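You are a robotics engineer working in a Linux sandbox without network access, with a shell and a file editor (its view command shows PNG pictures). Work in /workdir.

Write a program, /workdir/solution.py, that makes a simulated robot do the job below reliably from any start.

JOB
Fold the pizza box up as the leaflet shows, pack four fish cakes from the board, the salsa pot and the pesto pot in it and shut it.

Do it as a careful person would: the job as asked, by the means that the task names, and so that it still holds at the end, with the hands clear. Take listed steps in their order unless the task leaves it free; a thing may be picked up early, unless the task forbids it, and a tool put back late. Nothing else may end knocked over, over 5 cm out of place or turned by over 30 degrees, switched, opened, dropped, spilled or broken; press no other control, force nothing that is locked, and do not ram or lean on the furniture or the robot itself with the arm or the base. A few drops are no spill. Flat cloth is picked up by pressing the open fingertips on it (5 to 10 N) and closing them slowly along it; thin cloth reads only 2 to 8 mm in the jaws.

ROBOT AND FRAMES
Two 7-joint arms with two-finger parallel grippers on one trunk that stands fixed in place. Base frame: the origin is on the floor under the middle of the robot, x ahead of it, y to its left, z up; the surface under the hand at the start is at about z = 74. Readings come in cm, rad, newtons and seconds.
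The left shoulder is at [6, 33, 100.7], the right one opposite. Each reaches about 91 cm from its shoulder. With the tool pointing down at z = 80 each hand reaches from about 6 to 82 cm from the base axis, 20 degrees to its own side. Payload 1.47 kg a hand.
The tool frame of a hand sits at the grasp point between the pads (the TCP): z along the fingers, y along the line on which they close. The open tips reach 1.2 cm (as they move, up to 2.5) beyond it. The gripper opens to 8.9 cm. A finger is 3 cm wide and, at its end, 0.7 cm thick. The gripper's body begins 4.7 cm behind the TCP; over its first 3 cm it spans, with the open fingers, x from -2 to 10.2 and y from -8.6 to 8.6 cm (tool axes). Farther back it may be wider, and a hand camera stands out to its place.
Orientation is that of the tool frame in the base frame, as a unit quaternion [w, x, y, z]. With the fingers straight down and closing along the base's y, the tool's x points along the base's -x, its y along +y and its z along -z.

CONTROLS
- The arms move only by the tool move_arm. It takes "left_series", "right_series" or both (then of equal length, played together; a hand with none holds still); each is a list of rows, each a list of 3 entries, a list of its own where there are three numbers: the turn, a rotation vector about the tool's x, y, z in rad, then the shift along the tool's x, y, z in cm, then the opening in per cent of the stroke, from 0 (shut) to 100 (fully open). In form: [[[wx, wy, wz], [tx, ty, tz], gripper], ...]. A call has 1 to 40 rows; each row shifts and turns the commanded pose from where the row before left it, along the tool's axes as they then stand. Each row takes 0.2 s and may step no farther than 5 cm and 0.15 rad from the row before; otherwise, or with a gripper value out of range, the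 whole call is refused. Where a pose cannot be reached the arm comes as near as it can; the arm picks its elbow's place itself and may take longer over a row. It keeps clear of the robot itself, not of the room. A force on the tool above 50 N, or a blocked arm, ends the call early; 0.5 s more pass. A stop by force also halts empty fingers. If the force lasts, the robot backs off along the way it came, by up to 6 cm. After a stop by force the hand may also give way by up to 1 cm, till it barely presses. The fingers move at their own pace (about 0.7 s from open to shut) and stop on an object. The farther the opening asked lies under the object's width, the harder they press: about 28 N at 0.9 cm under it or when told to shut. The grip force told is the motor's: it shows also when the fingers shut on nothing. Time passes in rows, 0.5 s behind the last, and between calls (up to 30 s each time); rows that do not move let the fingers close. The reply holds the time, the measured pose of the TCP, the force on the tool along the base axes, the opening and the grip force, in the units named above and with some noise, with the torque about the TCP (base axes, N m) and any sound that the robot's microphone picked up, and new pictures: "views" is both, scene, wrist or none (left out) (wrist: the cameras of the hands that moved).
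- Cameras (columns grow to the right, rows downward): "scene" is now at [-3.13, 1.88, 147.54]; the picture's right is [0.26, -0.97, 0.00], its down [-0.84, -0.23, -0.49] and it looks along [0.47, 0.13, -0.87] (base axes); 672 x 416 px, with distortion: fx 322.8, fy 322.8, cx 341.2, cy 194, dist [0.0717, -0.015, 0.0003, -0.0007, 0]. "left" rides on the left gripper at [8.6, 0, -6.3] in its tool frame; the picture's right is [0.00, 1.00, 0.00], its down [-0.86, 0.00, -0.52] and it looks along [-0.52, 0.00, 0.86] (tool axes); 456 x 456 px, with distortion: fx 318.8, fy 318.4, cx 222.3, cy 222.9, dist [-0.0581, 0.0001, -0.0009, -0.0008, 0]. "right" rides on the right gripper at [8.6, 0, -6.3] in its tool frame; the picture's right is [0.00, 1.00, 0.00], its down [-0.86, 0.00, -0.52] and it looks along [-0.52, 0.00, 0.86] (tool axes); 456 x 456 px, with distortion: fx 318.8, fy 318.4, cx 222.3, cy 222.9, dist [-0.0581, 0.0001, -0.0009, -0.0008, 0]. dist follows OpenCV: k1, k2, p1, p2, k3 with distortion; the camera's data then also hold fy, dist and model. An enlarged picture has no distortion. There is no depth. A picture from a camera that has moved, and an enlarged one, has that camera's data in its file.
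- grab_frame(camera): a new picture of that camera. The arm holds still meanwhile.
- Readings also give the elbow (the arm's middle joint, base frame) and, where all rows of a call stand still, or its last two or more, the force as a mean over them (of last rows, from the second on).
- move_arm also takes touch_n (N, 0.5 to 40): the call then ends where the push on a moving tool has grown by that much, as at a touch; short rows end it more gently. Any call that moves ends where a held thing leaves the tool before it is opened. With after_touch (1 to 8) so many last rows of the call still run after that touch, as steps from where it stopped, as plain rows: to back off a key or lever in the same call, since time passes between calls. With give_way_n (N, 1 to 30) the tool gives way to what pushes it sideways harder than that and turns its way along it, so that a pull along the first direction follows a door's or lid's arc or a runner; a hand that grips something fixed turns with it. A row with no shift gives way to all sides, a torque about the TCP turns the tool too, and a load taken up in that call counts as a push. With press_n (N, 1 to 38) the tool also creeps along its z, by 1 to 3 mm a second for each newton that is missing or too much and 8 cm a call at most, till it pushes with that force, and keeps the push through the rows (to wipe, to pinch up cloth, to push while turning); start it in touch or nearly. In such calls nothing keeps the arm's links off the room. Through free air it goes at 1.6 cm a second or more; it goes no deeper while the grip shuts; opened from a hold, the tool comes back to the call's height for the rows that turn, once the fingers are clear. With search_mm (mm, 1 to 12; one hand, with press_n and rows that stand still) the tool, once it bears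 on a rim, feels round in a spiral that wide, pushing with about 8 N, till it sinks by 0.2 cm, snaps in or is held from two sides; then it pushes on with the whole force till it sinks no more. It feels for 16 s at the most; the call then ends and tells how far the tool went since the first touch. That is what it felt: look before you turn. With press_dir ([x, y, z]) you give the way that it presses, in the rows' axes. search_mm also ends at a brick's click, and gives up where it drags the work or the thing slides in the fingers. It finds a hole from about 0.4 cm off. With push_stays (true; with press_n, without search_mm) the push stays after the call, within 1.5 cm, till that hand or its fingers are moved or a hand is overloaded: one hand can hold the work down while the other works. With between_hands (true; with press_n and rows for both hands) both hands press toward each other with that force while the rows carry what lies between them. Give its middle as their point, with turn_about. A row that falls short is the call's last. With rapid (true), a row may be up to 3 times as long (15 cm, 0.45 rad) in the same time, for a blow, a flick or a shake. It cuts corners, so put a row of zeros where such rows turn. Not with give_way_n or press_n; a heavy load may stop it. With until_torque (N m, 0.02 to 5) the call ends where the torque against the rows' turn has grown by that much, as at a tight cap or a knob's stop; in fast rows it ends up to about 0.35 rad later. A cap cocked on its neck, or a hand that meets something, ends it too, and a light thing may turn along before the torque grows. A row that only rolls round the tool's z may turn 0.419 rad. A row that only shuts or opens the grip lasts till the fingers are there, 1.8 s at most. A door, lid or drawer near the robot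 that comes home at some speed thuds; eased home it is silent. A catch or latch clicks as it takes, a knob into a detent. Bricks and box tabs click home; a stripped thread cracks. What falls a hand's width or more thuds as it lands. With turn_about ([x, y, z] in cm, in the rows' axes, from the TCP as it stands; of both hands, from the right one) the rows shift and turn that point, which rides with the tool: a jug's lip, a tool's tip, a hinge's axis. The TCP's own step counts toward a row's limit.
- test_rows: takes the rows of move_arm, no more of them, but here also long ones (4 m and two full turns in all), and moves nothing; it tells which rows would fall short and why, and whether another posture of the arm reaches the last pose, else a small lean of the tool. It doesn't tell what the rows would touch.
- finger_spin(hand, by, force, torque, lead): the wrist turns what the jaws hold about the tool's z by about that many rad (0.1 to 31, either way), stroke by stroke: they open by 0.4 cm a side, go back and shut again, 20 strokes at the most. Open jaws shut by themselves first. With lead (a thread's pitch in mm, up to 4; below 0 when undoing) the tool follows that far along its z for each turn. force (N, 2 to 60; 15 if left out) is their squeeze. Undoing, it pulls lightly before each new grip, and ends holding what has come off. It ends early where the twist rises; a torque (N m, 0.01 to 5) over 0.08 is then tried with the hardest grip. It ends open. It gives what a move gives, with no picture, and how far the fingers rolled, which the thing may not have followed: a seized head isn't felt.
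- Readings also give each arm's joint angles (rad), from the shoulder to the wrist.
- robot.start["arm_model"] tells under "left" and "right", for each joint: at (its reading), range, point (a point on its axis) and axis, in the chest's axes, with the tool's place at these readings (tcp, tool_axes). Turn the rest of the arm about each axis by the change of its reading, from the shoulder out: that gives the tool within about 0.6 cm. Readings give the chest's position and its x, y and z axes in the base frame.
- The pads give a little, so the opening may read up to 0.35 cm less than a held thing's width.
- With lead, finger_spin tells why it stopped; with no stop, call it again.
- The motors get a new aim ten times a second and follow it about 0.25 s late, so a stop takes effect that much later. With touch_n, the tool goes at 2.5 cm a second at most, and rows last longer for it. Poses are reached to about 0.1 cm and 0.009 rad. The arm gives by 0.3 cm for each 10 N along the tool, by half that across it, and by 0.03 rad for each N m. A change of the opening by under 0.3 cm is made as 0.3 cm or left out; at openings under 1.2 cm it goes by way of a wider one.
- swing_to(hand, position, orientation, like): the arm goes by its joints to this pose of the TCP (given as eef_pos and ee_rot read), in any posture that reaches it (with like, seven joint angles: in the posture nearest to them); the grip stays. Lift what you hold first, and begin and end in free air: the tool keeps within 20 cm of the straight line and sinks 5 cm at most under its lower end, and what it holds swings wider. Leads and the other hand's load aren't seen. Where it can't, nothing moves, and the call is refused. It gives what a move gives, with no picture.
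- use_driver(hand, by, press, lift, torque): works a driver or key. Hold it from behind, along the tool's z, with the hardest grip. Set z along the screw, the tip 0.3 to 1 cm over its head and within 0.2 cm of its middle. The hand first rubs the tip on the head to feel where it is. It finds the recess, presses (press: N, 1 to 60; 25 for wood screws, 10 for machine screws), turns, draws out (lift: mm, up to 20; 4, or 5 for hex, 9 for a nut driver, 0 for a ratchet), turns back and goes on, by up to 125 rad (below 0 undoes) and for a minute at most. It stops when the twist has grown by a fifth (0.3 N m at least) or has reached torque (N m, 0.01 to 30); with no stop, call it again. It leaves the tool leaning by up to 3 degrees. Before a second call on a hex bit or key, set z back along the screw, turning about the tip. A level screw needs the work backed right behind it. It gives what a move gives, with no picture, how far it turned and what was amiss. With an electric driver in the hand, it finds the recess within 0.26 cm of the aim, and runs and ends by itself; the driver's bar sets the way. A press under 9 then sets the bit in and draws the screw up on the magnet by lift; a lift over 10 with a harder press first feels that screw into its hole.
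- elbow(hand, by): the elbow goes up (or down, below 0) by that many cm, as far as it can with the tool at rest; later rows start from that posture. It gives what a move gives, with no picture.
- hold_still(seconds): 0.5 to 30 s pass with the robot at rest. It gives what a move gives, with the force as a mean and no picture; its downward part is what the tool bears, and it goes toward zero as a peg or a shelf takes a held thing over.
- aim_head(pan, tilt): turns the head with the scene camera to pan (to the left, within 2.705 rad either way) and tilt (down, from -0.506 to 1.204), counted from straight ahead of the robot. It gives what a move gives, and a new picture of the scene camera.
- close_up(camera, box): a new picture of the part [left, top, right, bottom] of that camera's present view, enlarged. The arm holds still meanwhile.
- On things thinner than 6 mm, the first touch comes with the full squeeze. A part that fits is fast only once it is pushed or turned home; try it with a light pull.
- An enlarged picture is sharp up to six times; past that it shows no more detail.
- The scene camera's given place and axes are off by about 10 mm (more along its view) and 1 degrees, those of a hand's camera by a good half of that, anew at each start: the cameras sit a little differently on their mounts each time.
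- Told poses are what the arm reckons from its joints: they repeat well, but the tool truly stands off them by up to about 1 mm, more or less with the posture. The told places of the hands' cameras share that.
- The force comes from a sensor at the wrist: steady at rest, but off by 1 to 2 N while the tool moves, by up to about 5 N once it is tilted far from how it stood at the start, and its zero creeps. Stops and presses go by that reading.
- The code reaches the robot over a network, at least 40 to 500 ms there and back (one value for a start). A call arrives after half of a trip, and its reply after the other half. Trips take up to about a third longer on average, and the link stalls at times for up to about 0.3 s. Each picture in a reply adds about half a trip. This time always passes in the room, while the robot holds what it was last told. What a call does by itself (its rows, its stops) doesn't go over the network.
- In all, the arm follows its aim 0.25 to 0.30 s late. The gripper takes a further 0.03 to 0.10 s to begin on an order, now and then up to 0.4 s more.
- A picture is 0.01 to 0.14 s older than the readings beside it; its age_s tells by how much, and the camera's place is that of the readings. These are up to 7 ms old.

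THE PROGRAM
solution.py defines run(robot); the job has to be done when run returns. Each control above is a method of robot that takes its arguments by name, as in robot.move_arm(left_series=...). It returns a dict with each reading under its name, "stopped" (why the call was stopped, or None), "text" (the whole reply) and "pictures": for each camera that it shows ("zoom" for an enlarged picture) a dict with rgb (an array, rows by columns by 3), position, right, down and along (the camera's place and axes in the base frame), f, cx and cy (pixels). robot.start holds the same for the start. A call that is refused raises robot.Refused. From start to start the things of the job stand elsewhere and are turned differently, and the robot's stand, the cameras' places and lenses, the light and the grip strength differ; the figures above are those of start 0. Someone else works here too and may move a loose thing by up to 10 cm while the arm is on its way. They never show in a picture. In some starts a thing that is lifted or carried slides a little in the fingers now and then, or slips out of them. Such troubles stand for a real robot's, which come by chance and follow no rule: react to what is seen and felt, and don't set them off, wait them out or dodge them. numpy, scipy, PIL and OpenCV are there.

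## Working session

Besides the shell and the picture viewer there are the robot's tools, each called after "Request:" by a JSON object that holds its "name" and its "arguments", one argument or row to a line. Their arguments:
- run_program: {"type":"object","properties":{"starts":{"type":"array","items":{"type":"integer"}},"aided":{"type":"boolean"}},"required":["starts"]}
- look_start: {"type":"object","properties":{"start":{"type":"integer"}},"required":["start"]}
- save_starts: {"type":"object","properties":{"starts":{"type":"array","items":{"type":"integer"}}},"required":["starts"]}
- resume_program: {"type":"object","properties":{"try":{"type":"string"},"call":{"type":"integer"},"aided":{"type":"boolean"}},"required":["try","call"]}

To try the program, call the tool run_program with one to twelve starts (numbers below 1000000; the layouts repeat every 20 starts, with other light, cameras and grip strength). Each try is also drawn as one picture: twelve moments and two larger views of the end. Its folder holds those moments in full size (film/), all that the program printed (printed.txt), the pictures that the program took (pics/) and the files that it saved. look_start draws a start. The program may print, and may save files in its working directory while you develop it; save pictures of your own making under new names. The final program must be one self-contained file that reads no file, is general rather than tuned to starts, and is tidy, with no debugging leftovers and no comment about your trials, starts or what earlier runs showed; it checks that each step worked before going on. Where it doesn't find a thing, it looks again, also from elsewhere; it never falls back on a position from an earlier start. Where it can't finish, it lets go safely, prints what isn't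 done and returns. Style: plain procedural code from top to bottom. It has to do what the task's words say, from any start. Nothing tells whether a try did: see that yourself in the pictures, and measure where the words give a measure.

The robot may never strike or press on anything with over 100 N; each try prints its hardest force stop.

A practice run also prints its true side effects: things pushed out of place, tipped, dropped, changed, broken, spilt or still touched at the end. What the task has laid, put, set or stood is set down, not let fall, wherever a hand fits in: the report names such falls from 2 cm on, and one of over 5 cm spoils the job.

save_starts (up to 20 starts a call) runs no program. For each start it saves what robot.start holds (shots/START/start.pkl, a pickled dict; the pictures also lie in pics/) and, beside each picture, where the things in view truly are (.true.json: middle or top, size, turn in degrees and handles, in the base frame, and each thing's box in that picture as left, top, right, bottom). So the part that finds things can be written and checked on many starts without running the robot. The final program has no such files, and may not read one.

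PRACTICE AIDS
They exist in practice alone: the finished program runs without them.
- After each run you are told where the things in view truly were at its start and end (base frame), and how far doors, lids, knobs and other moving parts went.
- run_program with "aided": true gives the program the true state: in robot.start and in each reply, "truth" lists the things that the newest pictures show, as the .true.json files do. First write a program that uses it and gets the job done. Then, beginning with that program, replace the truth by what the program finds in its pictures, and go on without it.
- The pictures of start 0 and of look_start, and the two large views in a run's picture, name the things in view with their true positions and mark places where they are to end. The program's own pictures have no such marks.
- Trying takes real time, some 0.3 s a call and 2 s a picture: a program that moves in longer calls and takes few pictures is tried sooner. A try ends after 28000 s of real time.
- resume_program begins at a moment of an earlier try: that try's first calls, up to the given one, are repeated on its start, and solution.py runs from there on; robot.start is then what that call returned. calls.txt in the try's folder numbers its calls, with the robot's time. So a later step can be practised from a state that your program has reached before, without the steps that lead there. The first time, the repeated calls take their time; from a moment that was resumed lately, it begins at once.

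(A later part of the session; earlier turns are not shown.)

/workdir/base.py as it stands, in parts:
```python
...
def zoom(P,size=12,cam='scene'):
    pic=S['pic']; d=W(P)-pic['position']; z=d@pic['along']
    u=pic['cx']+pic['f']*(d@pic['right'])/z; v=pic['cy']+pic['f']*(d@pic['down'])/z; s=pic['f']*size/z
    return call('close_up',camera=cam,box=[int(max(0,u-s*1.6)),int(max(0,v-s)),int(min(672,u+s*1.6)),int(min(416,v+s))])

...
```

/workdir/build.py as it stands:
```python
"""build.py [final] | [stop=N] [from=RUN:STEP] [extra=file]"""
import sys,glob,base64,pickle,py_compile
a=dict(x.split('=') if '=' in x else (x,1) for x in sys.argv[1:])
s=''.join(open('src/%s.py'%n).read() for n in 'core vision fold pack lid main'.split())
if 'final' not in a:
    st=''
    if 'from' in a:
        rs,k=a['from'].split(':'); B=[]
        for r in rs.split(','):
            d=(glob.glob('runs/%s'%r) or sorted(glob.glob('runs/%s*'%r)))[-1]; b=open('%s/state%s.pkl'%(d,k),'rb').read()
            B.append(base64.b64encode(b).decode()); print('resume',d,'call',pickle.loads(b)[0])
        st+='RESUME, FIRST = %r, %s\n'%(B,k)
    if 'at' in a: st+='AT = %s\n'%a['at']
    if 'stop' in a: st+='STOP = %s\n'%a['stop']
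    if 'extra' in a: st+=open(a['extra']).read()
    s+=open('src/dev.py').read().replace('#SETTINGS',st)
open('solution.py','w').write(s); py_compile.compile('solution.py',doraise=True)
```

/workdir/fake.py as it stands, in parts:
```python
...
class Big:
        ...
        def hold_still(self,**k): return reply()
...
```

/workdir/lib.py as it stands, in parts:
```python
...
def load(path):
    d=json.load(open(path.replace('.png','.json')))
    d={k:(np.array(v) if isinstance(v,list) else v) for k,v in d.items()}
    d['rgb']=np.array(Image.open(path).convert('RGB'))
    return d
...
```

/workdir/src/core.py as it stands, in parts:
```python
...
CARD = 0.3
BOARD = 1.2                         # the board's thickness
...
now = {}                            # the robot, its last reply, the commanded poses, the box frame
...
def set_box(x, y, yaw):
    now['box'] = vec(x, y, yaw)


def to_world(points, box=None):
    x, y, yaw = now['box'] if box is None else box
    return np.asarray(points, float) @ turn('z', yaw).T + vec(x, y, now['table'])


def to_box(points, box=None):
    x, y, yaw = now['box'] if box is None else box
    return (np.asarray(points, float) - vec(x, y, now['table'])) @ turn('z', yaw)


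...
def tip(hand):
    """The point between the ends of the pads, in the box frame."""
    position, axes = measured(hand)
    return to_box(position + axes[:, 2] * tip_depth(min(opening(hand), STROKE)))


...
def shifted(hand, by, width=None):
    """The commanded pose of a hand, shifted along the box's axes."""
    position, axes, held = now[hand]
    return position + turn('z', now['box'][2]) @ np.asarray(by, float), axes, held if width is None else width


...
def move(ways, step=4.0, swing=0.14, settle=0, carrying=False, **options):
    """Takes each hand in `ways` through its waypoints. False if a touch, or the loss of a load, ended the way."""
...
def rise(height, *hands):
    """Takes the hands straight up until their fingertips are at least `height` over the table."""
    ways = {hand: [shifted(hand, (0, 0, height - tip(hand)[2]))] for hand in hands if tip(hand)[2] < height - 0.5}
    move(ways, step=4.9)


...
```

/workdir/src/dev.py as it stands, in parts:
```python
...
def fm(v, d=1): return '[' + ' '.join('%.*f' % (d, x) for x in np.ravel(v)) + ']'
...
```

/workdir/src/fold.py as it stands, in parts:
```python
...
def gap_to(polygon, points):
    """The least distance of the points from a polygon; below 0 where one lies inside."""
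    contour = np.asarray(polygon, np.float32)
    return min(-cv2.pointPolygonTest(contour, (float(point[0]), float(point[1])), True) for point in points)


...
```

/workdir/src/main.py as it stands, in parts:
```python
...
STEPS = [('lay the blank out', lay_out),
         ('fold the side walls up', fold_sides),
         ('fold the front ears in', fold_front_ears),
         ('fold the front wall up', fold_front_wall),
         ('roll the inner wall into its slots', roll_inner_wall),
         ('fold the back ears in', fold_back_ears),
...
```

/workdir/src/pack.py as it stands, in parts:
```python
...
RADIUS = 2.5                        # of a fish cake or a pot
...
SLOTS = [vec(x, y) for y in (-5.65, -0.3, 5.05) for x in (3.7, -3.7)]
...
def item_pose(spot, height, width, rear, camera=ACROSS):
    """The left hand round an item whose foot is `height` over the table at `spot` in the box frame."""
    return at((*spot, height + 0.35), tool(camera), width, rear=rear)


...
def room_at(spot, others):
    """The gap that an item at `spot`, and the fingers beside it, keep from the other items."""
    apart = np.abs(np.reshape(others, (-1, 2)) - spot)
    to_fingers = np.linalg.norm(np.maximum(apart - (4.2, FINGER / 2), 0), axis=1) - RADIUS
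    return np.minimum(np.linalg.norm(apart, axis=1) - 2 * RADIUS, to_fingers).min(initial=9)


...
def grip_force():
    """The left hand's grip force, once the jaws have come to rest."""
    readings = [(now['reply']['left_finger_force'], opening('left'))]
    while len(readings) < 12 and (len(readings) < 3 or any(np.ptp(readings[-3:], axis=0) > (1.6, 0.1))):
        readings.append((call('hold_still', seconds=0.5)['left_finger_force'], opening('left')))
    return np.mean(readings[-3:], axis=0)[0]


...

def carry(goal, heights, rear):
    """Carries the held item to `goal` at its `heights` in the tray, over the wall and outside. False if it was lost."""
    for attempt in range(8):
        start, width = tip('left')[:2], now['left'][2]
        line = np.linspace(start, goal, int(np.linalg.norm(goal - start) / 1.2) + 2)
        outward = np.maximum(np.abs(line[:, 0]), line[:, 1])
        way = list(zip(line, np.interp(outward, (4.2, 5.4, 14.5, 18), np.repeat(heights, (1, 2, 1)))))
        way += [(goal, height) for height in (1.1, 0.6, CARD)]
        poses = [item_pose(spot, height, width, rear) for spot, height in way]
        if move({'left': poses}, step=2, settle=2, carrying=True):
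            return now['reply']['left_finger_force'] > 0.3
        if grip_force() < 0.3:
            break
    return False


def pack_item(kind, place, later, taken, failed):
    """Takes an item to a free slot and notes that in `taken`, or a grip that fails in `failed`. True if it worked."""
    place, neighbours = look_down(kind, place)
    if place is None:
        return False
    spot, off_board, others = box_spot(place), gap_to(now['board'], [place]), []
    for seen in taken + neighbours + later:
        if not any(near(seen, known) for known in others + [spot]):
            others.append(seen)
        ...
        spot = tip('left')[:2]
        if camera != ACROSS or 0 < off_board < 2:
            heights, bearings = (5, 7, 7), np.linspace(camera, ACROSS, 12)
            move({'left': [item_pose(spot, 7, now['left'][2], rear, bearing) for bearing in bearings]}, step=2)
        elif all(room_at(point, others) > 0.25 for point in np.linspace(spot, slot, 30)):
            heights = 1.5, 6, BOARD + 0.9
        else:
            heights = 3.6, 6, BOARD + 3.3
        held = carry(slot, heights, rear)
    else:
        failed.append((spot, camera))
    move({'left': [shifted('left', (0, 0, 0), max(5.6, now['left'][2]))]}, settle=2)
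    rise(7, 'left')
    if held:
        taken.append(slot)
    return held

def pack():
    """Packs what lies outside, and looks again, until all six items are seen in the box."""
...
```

View /workdir/pics/m60.png

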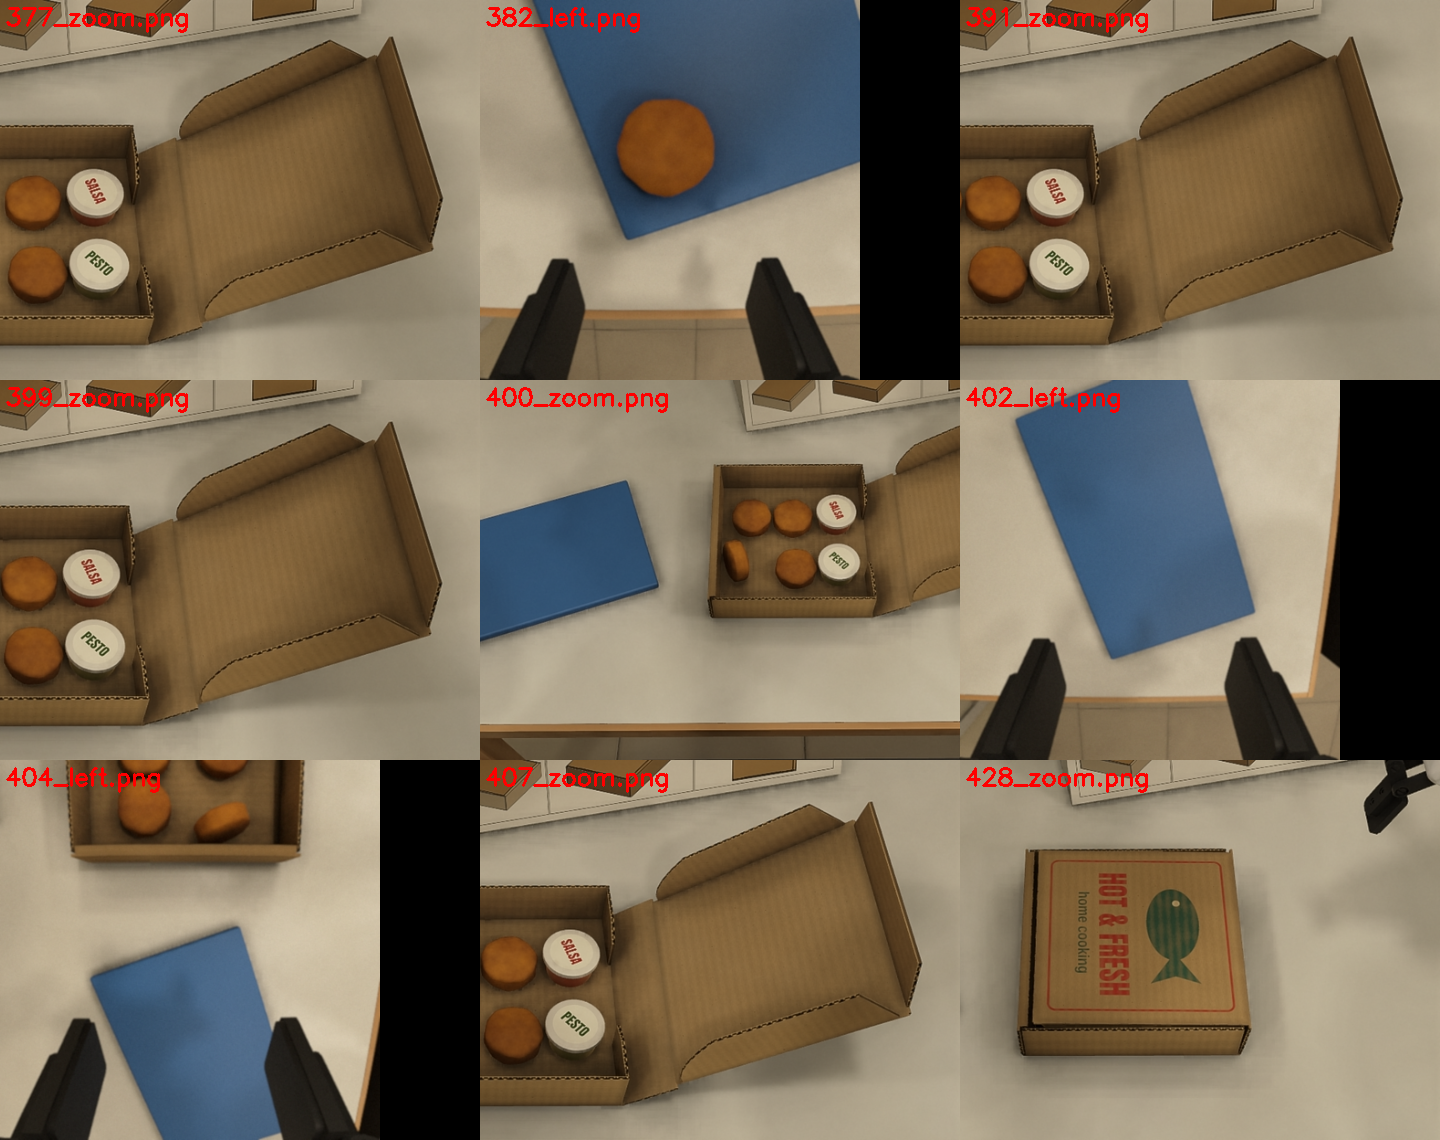

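```bash
cd /workdir && cat > solution.py <<'P'
def run(robot):
    s = robot.start
    print(s['text'][:700])
    for k in range(2):
        s = robot.hold_still(seconds=0.5); print(s['left_grip_width'], s['left_finger_force'])
    r = robot.grab_frame(camera='left')
    print([(t['centre'], t.get('tilt')) for t in r['truth'] if t['name'] == 'fish cake'])
    robot.close_up(camera='scene', box=[200, 120, 400, 300])
P
```

```text
(no output)
```

Request:
{"name": "resume_program", "arguments": {
  "try": "124_start60",
  "call": 343,
  "aided": true
}}

```text
start 60: the program ran to its end; ended at 707 s after 4 calls; force stops 0; side effects: fish cake is still touched; picture: runs/125_start60/film.png
truly, at the start (base frame, cm): pizza box middle [36.3, -8.8, 74.1], turned -178.0 degrees; fish cake middle [44.7, 29.6, 76.2], turned 169.0 degrees; pizza box inside top [36.3, -9.0, 74.3], turned -178.0 degrees; fish cake middle [34.0, 35.0, 76.2], turned 19.0 degrees; fish cake middle [36.8, 26.9, 76.2], turned 119.0 degrees; fish cake middle [41.9, 37.8, 76.2], turned 69.0 degrees; salsa pot middle [39.7, 18.4, 76.5], turned -161.0 degrees; pesto pot middle [47.6, 21.1, 76.5], turned -141.0 degrees; pizza box left front ear middle [47.9, 3.9, 74.1], turned to -0.0 degrees (shut 90.0, open 0.0); pizza box front wall middle [35.8, 3.2, 74.1], turned to -0.0 degrees (shut 90.0, open 0.0); pizza box wall top middle [35.7, 6.0, 74.1], turned to -0.0 degrees (shut 90.0, open 0.0); pizza box left side middle [48.3, -8.4, 74.1], turned to 0.0 degrees (shut 90.0, open 0.0); board middle [40.8, 28.1, 74.6], turned -161.0 degrees; pizza box inner wall middle [35.6, 8.6, 74.1], turned to 0.0 degrees (shut 90.0, open 0.0); pizza box right front ear middle [23.8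, 2.9, 74.1], turned to -0.0 degrees (shut 90.0, open 0.0); pizza box left back ear middle [48.8, -20.4, 74.1], turned to 0.0 degrees (shut 90.0, open 0.0)
truly, at the end (base frame, cm): pizza box middle [42.7, -4.1, 74.1], turned 180.0 degrees; fish cake middle [46.5, -4.5, 75.3], turned 118.0 degrees; pizza box inside top [42.7, -4.3, 74.3], turned 180.0 degrees; fish cake middle [39.1, -4.6, 75.3], turned 170.0 degrees; fish cake middle [46.6, 0.8, 75.3], turned 19.0 degrees; fish cake middle [40.7, 17.9, 76.3], turned 67.0 degrees; salsa pot middle [46.6, -9.9, 75.6], turned -161.0 degrees; pesto pot middle [39.1, -9.8, 75.6], turned -137.0 degrees; board middle [40.8, 28.1, 74.6], turned -161.0 degrees; pizza box front wall middle [42.7, 5.6, 76.6], turned to 89.5 degrees (shut 90.0, open 0.0); pizza box wall top middle [42.7, 5.2, 79.0], turned to 81.9 degrees (shut 90.0, open 0.0); pizza box inner wall middle [42.7, 4.9, 76.7], turned to 97.2 degrees (shut 90.0, open 0.0); pizza box lid flap middle [42.6, -31.7, 90.3], turned to 59.0 degrees (shut 90.0, open 0.0); pizza box left lid wing middle [51.8, -23.9, 84.4], turned to 89.8 degrees (shut 90.0, open 0.0); pizza box lid middle [42.6, -24.8, 82.8], turned to -0.3 degrees (shut 90.0, open 0.0); pizza box right side middle [33.0, -4.1, 76.6], turned to 90.1 degrees (shut 90.0, open 0.0)
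truly, parts that move: pizza box left front ear turns from 90 (shut) to 0 (open) degrees: -0 at the start, -27.9 to 151.1 on the way, 89.6 at the end; pizza box front wall turns from 90 (shut) to 0 (open) degrees: -0 at the start, -0 to 90.6 on the way, 89.5 at the end; pizza box wall top turns from 90 (shut) to 0 (open) degrees: -0 at the start, -0 to 97.8 on the way, 81.9 at the end; pizza box left side turns from 90 (shut) to 0 (open) degrees: 0 at the start, 0 to 146.7 on the way, 89.5 at the end; pizza box inner wall turns from 90 (shut) to 0 (open) degrees: 0 at the start, -2.2 to 109.5 on the way, 97.2 at the end; pizza box right front ear turns from 90 (shut) to 0 (open) degrees: -0 at the start, -27.9 to 150.5 on the way, 89.6 at the end; pizza box left back ear turns from 90 (shut) to 0 (open) degrees: 0 at the start, -27.9 to 153.3 on the way, 88.5 at the end; pizza box lid flap turns from 90 (shut) to 0 (open) degrees: 0 at the start, 0 to 101.4 on the way, 59 at the end
time: 703.6
left_eef_pos: [40.69, 17.94, 79.39]
left_ee_rot: [-0.093, -0.699, 0.703, -0.093]
left_contact_force: [0.2, -0.1, -0.7]
left_ft_torque: [-0.01, 0.04, 0.0]
left_grip_width: 4.49
left_finger_force: 1.2
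left_joint angles: [0.183, 0.017, 0.162, 2.627, 0.562, 0.471, -1.731]
left_elbow: [11.4, 31.09, 129.89]
right_eef_pos: [51.75, -32.32, 100.47]
right_ee_rot: [-0.147, -0.689, 0.694, -0.147]
right_contact_force: [-0.8, -0.2, -0.5]
right_ft_torque: [0.0, -0.1, 0.05]
right_grip_width: 3.48
right_finger_force: 0.1
right_joint angles: [-0.452, -0.016, 0.66, 1.976, -0.415, 1.293, 1.923]
right_elbow: [10.7, -31.69, 130.1]
left joints allow a turn about the tool's z of: [1.222, -4.712]
chest p
4.44 0.8
4.44 0.5
[([46.5, -4.5, 75.3], 0), ([39.1, -4.6, 75.3], 0), ([46.6, 0.8, 75.3], 0), ([40.7, 17.9, 76.3], 0)]
```

```bash
cd /workdir && python3 - <<'P'
s=open('src/pack.py').read()
old=s[s.index('def carry('):s.index('def pack_item(')]
new='''def carry(slot, heights, rear, others):
    """Carries the held item to `slot` at its `heights` in the tray, over the wall and outside. True if it got there.

    An item that is felt to slide in the fingers is set down on the board instead, where that is nearer."""
    rests = [(spot, BOARD) for spot in np.linspace(tip('left')[:2], slot, 40)
             if gap_to(now['board'], to_world([(*spot, 0)])) < -RADIUS and room_at(spot, others) > 0.25]
    goal, foot, sag = slot, CARD, 0
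    for attempt in range(8):
        start, width = tip('left')[:2], now['left'][2]
        length = np.linalg.norm(goal - start)
        line = np.linspace(start, goal, int(length / 1.2) + 2 if length > 0.7 else 0)
        outward = np.maximum(np.abs(line[:, 0]), line[:, 1])
        way = list(zip(line, np.interp(outward, (4.2, 5.4, 14.5, 18), np.repeat(heights, (1, 2, 1))) + sag))
        way += [(goal, foot + height) for height in (0.8, 0.3, 0)]
        poses = [item_pose(spot, height, width, rear) for spot, height in way]
        if move({'left': poses}, step=2, settle=2, carrying=True):
            return foot == CARD and now['reply']['left_finger_force'] > 0.3
        if grip_force() < 0.3:
            break
        goal, foot = min(rests + [(slot, CARD)], key=lambda rest: np.linalg.norm(rest[0] - tip('left')[:2]))
        sag = 1
    return False


'''
s=s.replace(old,new).replace("held = carry(slot, heights, rear)","held = carry(slot, heights, rear, others)")
open('src/pack.py','w').write(s)
P
python3 build.py stop=7
```

```text
(no output)
```

Request:
{"name": "run_program", "arguments": {
  "starts": [60],
  "aided": true
}}

```text
start 60: the program ran to its end; ended at 538 s after 256 calls; force stops 0; side effects: none; picture: runs/126_start60/film.png
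truly, at the start (base frame, cm): pizza box middle [36.3, -8.8, 74.1], turned -178.0 degrees; fish cake middle [44.7, 29.6, 76.2], turned 169.0 degrees; pizza box inside top [36.3, -9.0, 74.3], turned -178.0 degrees; fish cake middle [34.0, 35.0, 76.2], turned 19.0 degrees; fish cake middle [36.8, 26.9, 76.2], turned 119.0 degrees; fish cake middle [41.9, 37.8, 76.2], turned 69.0 degrees; salsa pot middle [39.7, 18.4, 76.5], turned -161.0 degrees; pesto pot middle [47.6, 21.1, 76.5], turned -141.0 degrees; pizza box left front ear middle [47.9, 3.9, 74.1], turned to -0.0 degrees (shut 90.0, open 0.0); pizza box front wall middle [35.8, 3.2, 74.1], turned to -0.0 degrees (shut 90.0, open 0.0); pizza box wall top middle [35.7, 6.0, 74.1], turned to -0.0 degrees (shut 90.0, open 0.0); pizza box left side middle [48.3, -8.4, 74.1], turned to 0.0 degrees (shut 90.0, open 0.0); board middle [40.8, 28.1, 74.6], turned -161.0 degrees; pizza box inner wall middle [35.6, 8.6, 74.1], turned to 0.0 degrees (shut 90.0, open 0.0); pizza box right front ear middle [23.8, 2.9, 74.1], turned to -0.0 degrees (shut 90.0, open 0.0); pizza box left back ear middle [48.8, -20.4, 74.1], turned to 0.0 degrees (shut 90.0, open 0.0)
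truly, at the end (base frame, cm): pizza box middle [43.0, -4.1, 74.1], turned 180.0 degrees; fish cake middle [44.7, 29.6, 76.2], turned 169.0 degrees; pizza box inside top [43.0, -4.3, 74.3], turned 180.0 degrees; fish cake middle [34.0, 35.0, 76.2], turned 19.0 degrees; fish cake middle [36.8, 26.9, 76.2], turned 119.0 degrees; fish cake middle [41.9, 37.8, 76.2], turned 69.0 degrees; salsa pot middle [39.7, 18.4, 76.5], turned -161.0 degrees; pesto pot middle [47.6, 21.1, 76.5], turned -141.0 degrees; pizza box lid flap middle [42.8, -31.8, 90.3], turned to 58.9 degrees (shut 90.0, open 0.0); pizza box left lid wing middle [52.1, -24.0, 84.4], turned to 89.8 degrees (shut 90.0, open 0.0); pizza box lid middle [42.9, -24.8, 82.7], turned to -0.5 degrees (shut 90.0, open 0.0); pizza box wall top middle [43.1, 5.2, 79.0], turned to 81.2 degrees (shut 90.0, open 0.0); pizza box front wall middle [43.1, 5.6, 76.6], turned to 89.5 degrees (shut 90.0, open 0.0); pizza box inner wall middle [43.1, 4.9, 76.7], turned to 97.8 degrees (shut 90.0, open 0.0); pizza box left front ear middle [49.8, 5.2, 76.6], turned to 89.6 degrees (shut 90.0, open 0.0); pizza box right front ear middle [36.4, 5.3, 76.5], turned to 89.6 degrees (shut 90.0, open 0.0)
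truly, parts that move: pizza box left front ear turns from 90 (shut) to 0 (open) degrees: -0 at the start, -27.9 to 151.2 on the way, 89.6 at the end; pizza box front wall turns from 90 (shut) to 0 (open) degrees: -0 at the start, -0 to 90.5 on the way, 89.5 at the end; pizza box wall top turns from 90 (shut) to 0 (open) degrees: -0 at the start, -0 to 97.4 on the way, 81.2 at the end; pizza box left side turns from 90 (shut) to 0 (open) degrees: 0 at the start, 0 to 146.7 on the way, 89 at the end; pizza box inner wall turns from 90 (shut) to 0 (open) degrees: 0 at the start, -1.6 to 109.2 on the way, 97.8 at the end; pizza box right front ear turns from 90 (shut) to 0 (open) degrees: -0 at the start, -24.1 to 150.5 on the way, 89.6 at the end; pizza box left back ear turns from 90 (shut) to 0 (open) degrees: 0 at the start, -27.9 to 154.4 on the way, 87.7 at the end; pizza box lid flap turns from 90 (shut) to 0 (open) degrees: 0 at the start, 0 to 101.3 on the way, 58.9 at the end
t538 256 bw=38 fw=90 iw=98 lbe=88 lf=59 lfe=90 llw=90 ls=89 rbe=92 rfe=90 rlw=96 rs=91 wt=81
```

```bash
cd /workdir && cat > x9.py <<'P'
_pack = pack
def pack2():
    global move
    set_box(42.7, -4.1, 0); now['left'] = (*now['left'][:2], 4.4)
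    real = move
    def once(*a, **k):
        global move
        move = real
        return False
    move = once
    real_tip = globals()['tip']
    state = {'n': 0}
    def first_tip(hand):
        state['n'] += 1
        return to_box((41.9, 37.8, 75)) if state['n'] == 1 else real_tip(hand)
    globals()['tip'] = first_tip
    print('carry', carry(SLOTS[5], (1.5, 6, BOARD + 0.9), 15, SLOTS[:5]))
    move({'left': [shifted('left', (0, 0, 0), 5.6)]}, settle=2)
    rise(7, 'left')
    _pack()
STEPS[8] = ('pack', pack2)
P
python3 build.py from=126_start60:8 at=343 extra=x9.py; ls runs/126_start60/*.pkl | tail -2
```

```text
runs/126_start60/state6.pkl
runs/126_start60/state7.pklTraceback (most recent call last):
  File "/workdir/build.py", line 10, in <module>
    d=(glob.glob('runs/%s'%r) or sorted(glob.glob('runs/%s*'%r)))[-1]; b=open('%s/state%s.pkl'%(d,k),'rb').read()
                                                                         ~~~~^^^^^^^^^^^^^^^^^^^^^^^^^^^^^
FileNotFoundError: [Errno 2] No such file or directory: 'runs/126_start60/state8.pkl'
```

```bash
cd /workdir && python3 - <<'P'
import pickle
n,st,A=pickle.load(open('runs/126_start60/state7.pkl','rb'))
st['folds'].pop('floor'); st['folds'].update({'back wall':38,'near wing':93.2,'far wing':93.2,'flap':57.2})
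pickle.dump((256,st,A),open('runs/126_start60/state8.pkl','wb'))
P
python3 build.py from=126_start60:8 at=343 extra=x9.py
```

```text
resume runs/126_start60 call 256
```

Request:
{"name": "resume_program", "arguments": {
  "try": "124_start60",
  "call": 343,
  "aided": true
}}

```text
start 60: the program ran to its end; ended at 828 s after 67 calls; force stops 0; side effects: none; picture: runs/127_start60/film.png
truly, at the start (base frame, cm): pizza box middle [36.3, -8.8, 74.1], turned -178.0 degrees; fish cake middle [44.7, 29.6, 76.2], turned 169.0 degrees; pizza box inside top [36.3, -9.0, 74.3], turned -178.0 degrees; fish cake middle [34.0, 35.0, 76.2], turned 19.0 degrees; fish cake middle [36.8, 26.9, 76.2], turned 119.0 degrees; fish cake middle [41.9, 37.8, 76.2], turned 69.0 degrees; salsa pot middle [39.7, 18.4, 76.5], turned -161.0 degrees; pesto pot middle [47.6, 21.1, 76.5], turned -141.0 degrees; pizza box left front ear middle [47.9, 3.9, 74.1], turned to -0.0 degrees (shut 90.0, open 0.0); pizza box front wall middle [35.8, 3.2, 74.1], turned to -0.0 degrees (shut 90.0, open 0.0); pizza box wall top middle [35.7, 6.0, 74.1], turned to -0.0 degrees (shut 90.0, open 0.0); pizza box left side middle [48.3, -8.4, 74.1], turned to 0.0 degrees (shut 90.0, open 0.0); board middle [40.8, 28.1, 74.6], turned -161.0 degrees; pizza box inner wall middle [35.6, 8.6, 74.1], turned to 0.0 degrees (shut 90.0, open 0.0); pizza box right front ear middle [23.8, 2.9, 74.1], turned to -0.0 degrees (shut 90.0, open 0.0); pizza box left back ear middle [48.8, -20.4, 74.1], turned to 0.0 degrees (shut 90.0, open 0.0)
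truly, at the end (base frame, cm): pizza box middle [42.7, -3.8, 74.1], turned 180.0 degrees; fish cake middle [46.6, -4.1, 75.3], turned 118.0 degrees; pizza box inside top [42.7, -4.0, 74.3], turned 180.0 degrees; fish cake middle [39.1, -4.3, 75.3], turned 170.0 degrees; fish cake middle [46.7, 1.2, 75.3], turned 19.0 degrees; fish cake middle [39.1, 1.4, 75.3], turned 69.0 degrees; salsa pot middle [46.6, -9.6, 75.6], turned -161.0 degrees; pesto pot middle [39.0, -9.8, 75.6], turned -137.0 degrees; pizza box wall top middle [42.8, 5.6, 79.0], turned to 81.9 degrees (shut 90.0, open 0.0); pizza box front wall middle [42.8, 5.9, 76.6], turned to 89.5 degrees (shut 90.0, open 0.0); pizza box inner wall middle [42.8, 5.2, 76.7], turned to 97.2 degrees (shut 90.0, open 0.0); pizza box lid flap middle [42.8, 4.7, 76.9], turned to 86.7 degrees (shut 90.0, open 0.0); pizza box back wall middle [42.7, -13.6, 76.6], turned to 87.4 degrees (shut 90.0, open 0.0); pizza box left front ear middle [49.5, 5.5, 76.6], turned to 89.6 degrees (shut 90.0, open 0.0); board middle [40.8, 28.1, 74.6], turned -161.0 degrees; pizza box left back ear middle [49.6, -13.2, 76.6], turned to 89.4 degrees (shut 90.0, open 0.0)
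truly, parts that move: pizza box left front ear turns from 90 (shut) to 0 (open) degrees: -0 at the start, -0 to 89.6 on the way, 89.6 at the end; pizza box front wall turns from 90 (shut) to 0 (open) degrees: -0 at the start, -0 to 89.5 on the way, 89.5 at the end; pizza box wall top turns from 90 (shut) to 0 (open) degrees: -0 at the start, -0 to 81.9 on the way, 81.9 at the end; pizza box left side turns from 90 (shut) to 0 (open) degrees: 0 at the start, 0 to 89.5 on the way, 89.5 at the end; pizza box inner wall turns from 90 (shut) to 0 (open) degrees: 0 at the start, 0 to 97.2 on the way, 97.2 at the end; pizza box right front ear turns from 90 (shut) to 0 (open) degrees: -0 at the start, -0 to 89.6 on the way, 89.6 at the end; pizza box left back ear turns from 90 (shut) to 0 (open) degrees: 0 at the start, 0 to 90.1 on the way, 89.4 at the end; pizza box right side turns from 90 (shut) to 0 (open) degrees: 90.1 at the start, 90.1 to 90.1 on the way, 90.1 at the end
carry True
The box is folded, packed and shut.
t827 410 bw=87 fw=90 iw=97 l=93 lbe=89 lf=87 lfe=90 llw=90 ls=90 rbe=89 rfe=90 rlw=95 rs=90 wt=82
```

```bash
cd /workdir && head -24 runs/127_start60/brief.txt | cut -c1-170; python3 - <<'P'
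import pickle
n,st,A=pickle.load(open('/workdir/runs/126_start60/state8.pkl','rb'))
print(st['board'])
P
```

```text
== step 8 pack2 call 343
344 t709 grip_force:1092<carry:1126 L[-3.3 5.1 1.4] F[0.3 -0.4 -0.3] w4.5 g1.5 R[9.0 -29.2 24.3] F[-0.9 -0.3 -0.7] w3.5 g0.1 bw=38 fw=90 iw=97 lbe=89 lf=59 lfe=90 ls=90 r
345 t710 grip_force:1092<carry:1126 L[-3.3 5.1 1.4] F[0.3 -0.4 -0.3] w4.5 g1.6 R[9.0 -29.2 24.3] F[-0.9 -0.3 -0.7] w3.5 g0.0 
346 t712 carry:1124<pack2:1501 L[-3.7 4.9 1.2] F[0.3 -0.5 2.5] w4.5 g2.6 
347 t714 pack2:1502 L[-3.7 5.1 1.3] F[0.1 -0.5 0.3] w5.6 g0.0 
348 t715 rise:311<pack2:1503 L[-3.7 5.0 6.9] F[0.5 -0.1 -0.3] w5.6 g0.1 llw=90
349 t718 stand_back:1049<pack:1185 L[-0.0 42.0 22.1] F[0.1 0.0 -0.2] w6.6 g0.1 rlw=96
   fit 350 fit_box:1430<look:592 [42.7 -3.9 -0.3] share 1.00/209 box[-0.02 -0.22 0.28] fbe=89(4/4) nbe=83(0/0) bw=38(11/11) nw=94(24/24) fw=92(28/28) f=61(30/30)
   items 351 f[3.2 -0.3] a19.4 e[-0.58 0.35] f[-4.2 -0.4] a19.4 e[-0.56 0.32] f[3.3 4.9] a19.3 e[-0.59 0.24] f[-4.2 4.7] a19.3 e[-0.57 0.25] s[3.8 -5.8] a1.4 e[-0.16 0.25
352 t722 items_below:1022<look_down:1029 L[3.2 4.7 6.8] F[0.2 -0.8 -0.1] w6.6 g0.1 
   items 353 f[-3.4 -0.4] a19.9 e[0.24 0.30] f[3.8 4.8] a19.7 e[-0.06 0.11] f[3.8 -0.3] a18.6 e[-0.02 0.30] f[-3.6 4.0] a14.5 e[0.07 -0.43] s[3.8 -5.7] a1.7 e[-0.10 0.31]
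354 t725 items_below:1022<look_down:1029 L[-4.1 4.6 6.9] F[-0.3 -0.5 0.1] w6.6 g0.1 
   items 355 f[-3.7 4.6] a19.8 e[-0.09 0.10] f[3.3 -0.2] a19.2 e[-0.49 0.38] f[-3.7 -0.5] a18.6 e[-0.08 0.23] f[3.7 4.4] a15.2 e[-0.13 -0.30] s[3.4 -5.8] a1.1 e[-0.56 0.2
356 t727 items_below:1022<look_down:1029 L[3.3 10.0 6.9] F[0.3 -0.2 0.2] w6.6 g0.0 
   items 357 f[-3.4 4.7] a19.9 e[0.24 0.24] f[3.8 5.0] a18.8 e[-0.02 0.25] f[3.8 0.1] a16.8 e[0.01 0.71] f[-3.3 0.0] a16.7 e[0.28 0.75]
358 t729 items_below:1022<look_down:1029 L[-4.2 9.7 6.9] F[-0.4 -0.2 0.1] w6.6 g0.0 
   items 359 f[3.3 4.9] a18.9 e[-0.55 0.24] f[-3.7 4.7] a18.9 e[-0.09 0.21] f[-3.7 -0.1] a17.0 e[-0.09 0.60] f[3.0 0.1] a15.7 e[-0.82 0.73]
360 t731 take:1098<pack_item:1157 L[-3.7 4.6 6.3] F[0.4 -0.5 -0.6] w5.9 g0.0 
361 t732 take:1099<pack_item:1157 L[-3.7 4.6 3.8] F[0.4 -0.4 -0.7] w5.9 g0.1 
362 t735 take:1100<pack_item:1157 L[-3.7 4.6 0.6] F[0.2 -0.5 -0.4] w5.9 g0.0 
363 t736 take:1101<pack_item:1157 L[-3.7 4.6 0.6] F[0.3 -0.4 -0.2] w5.4 g0.0 
364 t738 take:1103<pack_item:1157 L[-3.7 4.6 0.6] F[0.3 -0.3 -0.6] w4.5 g3.1 
365 t739 grip_force:1092<take:1104 L[-3.7 4.6 0.6] F[0.3 -0.3 -0.6] w4.5 g3.7 R[9.2 -29.4 24.3] F[-1.1 -0.5 -0.5] w3.5 g0.1 
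366 t740 grip_force:1092<take:1104 L[-3.7 4.6 0.6] F[0.3 -0.3 -0.6] w4.5 g3.4 R[9.2 -29.4 24.3] F[-1.1 -0.5 -0.5] w3.5 g0.0 
[[28.049122  38.002556 ]
 [36.720417  12.7112875]
 [52.916546  18.264248 ]
 [44.24525   43.555515 ]]
```

```bash
cd /workdir && cat > x9.py <<'P'
_real = move
CUTS = [0.1, None, 0.45, 0.3, 0.62, 0.97, 0.2, 0.8, 0.35, 0.05, 0.5, 0.9]
FLAG = {'cut': False}
def move(ways, **k):
    if k.get('carrying'):
        if not FLAG['cut'] and CUTS:
            c = CUTS.pop(0)
            if c:
                FLAG['cut'] = True
                w = ways['left']; _real({'left': w[:max(1, int(len(w) * c))]}, **k)
                print('cut', c, fm(tip('left')), end=' -> ')
                return False
        FLAG['cut'] = False
        r = _real(ways, **k); print(fm(tip('left')), r)
        return r
    return _real(ways, **k)
P
python3 build.py from=126_start60:8 extra=x9.py stop=8
```

```text
resume runs/126_start60 call 256
```

Request:
{"name": "resume_program", "arguments": {
  "try": "126_start60",
  "call": 256,
  "aided": true
}}

```text
start 60: the program ran to its end; ended at 937 s after 236 calls; force stops 0; side effects: none; picture: runs/128_start60/film.png
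truly, at the start (base frame, cm): pizza box middle [36.3, -8.8, 74.1], turned -178.0 degrees; fish cake middle [44.7, 29.6, 76.2], turned 169.0 degrees; pizza box inside top [36.3, -9.0, 74.3], turned -178.0 degrees; fish cake middle [34.0, 35.0, 76.2], turned 19.0 degrees; fish cake middle [36.8, 26.9, 76.2], turned 119.0 degrees; fish cake middle [41.9, 37.8, 76.2], turned 69.0 degrees; salsa pot middle [39.7, 18.4, 76.5], turned -161.0 degrees; pesto pot middle [47.6, 21.1, 76.5], turned -141.0 degrees; pizza box left front ear middle [47.9, 3.9, 74.1], turned to -0.0 degrees (shut 90.0, open 0.0); pizza box front wall middle [35.8, 3.2, 74.1], turned to -0.0 degrees (shut 90.0, open 0.0); pizza box wall top middle [35.7, 6.0, 74.1], turned to -0.0 degrees (shut 90.0, open 0.0); pizza box left side middle [48.3, -8.4, 74.1], turned to 0.0 degrees (shut 90.0, open 0.0); board middle [40.8, 28.1, 74.6], turned -161.0 degrees; pizza box inner wall middle [35.6, 8.6, 74.1], turned to 0.0 degrees (shut 90.0, open 0.0); pizza box right front ear middle [23.8, 2.9, 74.1], turned to -0.0 degrees (shut 90.0, open 0.0); pizza box left back ear middle [48.8, -20.4, 74.1], turned to 0.0 degrees (shut 90.0, open 0.0)
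truly, at the end (base frame, cm): pizza box middle [43.0, -4.1, 74.1], turned 180.0 degrees; fish cake middle [46.7, -4.5, 75.3], turned 119.0 degrees; pizza box inside top [43.0, -4.3, 74.3], turned 180.0 degrees; fish cake middle [39.2, -4.4, 75.3], turned 169.0 degrees; fish cake middle [46.7, 0.9, 75.3], turned 23.0 degrees; fish cake middle [39.2, 0.9, 75.3], turned 69.0 degrees; salsa pot middle [46.7, -10.0, 75.6], turned -161.0 degrees; pesto pot middle [39.3, -9.8, 75.6], turned -141.0 degrees; pizza box lid flap middle [42.8, -31.8, 90.3], turned to 58.9 degrees (shut 90.0, open 0.0); pizza box left lid wing middle [52.1, -24.0, 84.4], turned to 89.8 degrees (shut 90.0, open 0.0); pizza box lid middle [42.9, -24.8, 82.7], turned to -0.5 degrees (shut 90.0, open 0.0); board middle [40.8, 28.1, 74.6], turned -161.0 degrees; pizza box right lid wing middle [33.9, -23.8, 84.4], turned to 96.4 degrees (shut 90.0, open 0.0); pizza box left back ear middle [49.9, -13.6, 76.6], turned to 87.7 degrees (shut 90.0, open 0.0); pizza box back wall middle [42.9, -15.7, 75.6], turned to 38.3 degrees (shut 90.0, open 0.0); box leaflet middle [75.6, -16.8, 87.3], turned -79.0 degrees
truly, parts that move: pizza box left front ear turns from 90 (shut) to 0 (open) degrees: -0 at the start, -27.9 to 151.2 on the way, 89.6 at the end; pizza box front wall turns from 90 (shut) to 0 (open) degrees: -0 at the start, -0 to 90.5 on the way, 89.5 at the end; pizza box wall top turns from 90 (shut) to 0 (open) degrees: -0 at the start, -0 to 97.4 on the way, 81.2 at the end; pizza box left side turns from 90 (shut) to 0 (open) degrees: 0 at the start, 0 to 146.7 on the way, 89 at the end; pizza box inner wall turns from 90 (shut) to 0 (open) degrees: 0 at the start, -1.6 to 109.2 on the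 way, 97.8 at the end; pizza box right front ear turns from 90 (shut) to 0 (open) degrees: -0 at the start, -24.1 to 150.5 on the way, 89.6 at the end; pizza box left back ear turns from 90 (shut) to 0 (open) degrees: 0 at the start, -27.9 to 154.4 on the way, 87.7 at the end; pizza box lid flap turns from 90 (shut) to 0 (open) degrees: 0 at the start, 0 to 101.3 on the way, 58.9 at the end
  ! 257 stand_back:1049<pack:1185 left hand out of reach, approached as far as the arm can: row 35 (row 35: joint 7 at its end (1 is at the shoulder); short by 0.8 cm and 0.105 rad)
cut 0.1 [-3.4 21.4 2.9] -> [-3.3 21.0 2.0] True
[3.7 -5.7 1.1] True
cut 0.45 [0.7 11.5 6.7] -> [3.6 22.7 1.9] True
cut 0.3 [1.4 14.8 6.7] -> [3.5 22.8 2.0] True
cut 0.62 [-1.2 4.6 5.2] -> [-3.8 -5.7 1.1] True
cut 0.97 [3.6 -0.4 1.4] -> [3.6 -0.4 1.0] True
cut 0.2 [0.3 27.8 2.8] -> [0.4 27.6 2.0] True
cut 0.8 [-3.3 3.3 2.2] -> [-3.9 -0.2 1.0] True
cut 0.35 [-4.9 27.1 2.8] -> [-4.8 27.0 1.9] True
cut 0.05 [-5.2 27.3 2.8] -> [-5.1 27.3 2.0] True
cut 0.5 [-0.8 15.8 5.6] -> [-2.9 21.3 2.0] True
cut 0.9 [3.5 5.2 1.9] -> [3.5 5.1 1.2] True
[-3.9 5.2 1.1] True
t936 492 bw=38 fw=90 iw=98 lbe=88 lf=59 lfe=90 llw=90 ls=89 rbe=92 rfe=90 rlw=96 rs=91 wt=81
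```

```bash
cd /workdir && python3 build.py final && awk 'length>120' solution.py | wc -l && python3 -m pyflakes solution.py 2>&1 | head -5; grep -n -i -E "truth|pickle|open\(|DEV|start [0-9]" solution.py | head; cp solution.py old/solution_129.py; cp -r src old/src_j; cat > mt.py <<'P'
import glob,cv2,numpy as np,sys
rows=[]
for d in sorted(glob.glob('runs/%s_*'%sys.argv[1])):
    z=sorted(glob.glob(d+'/pics/*zoom.png'))
    im=np.concatenate([cv2.resize(cv2.imread(f),(380,300)) for f in (z[-3],z[-1])],1); cv2.putText(im,d.split('start')[1],(5,25),0,0.9,(0,0,255),2); rows.append(im)
rows+=[rows[0]*0]*(len(rows)%2)
cv2.imwrite('pics/m%s.png'%sys.argv[1],np.concatenate([np.concatenate(rows[i:i+2],1) for i in range(0,len(rows),2)],0))
P
python3 mt.py 124
```

```text
0
python3.13: No module named pyflakes
```

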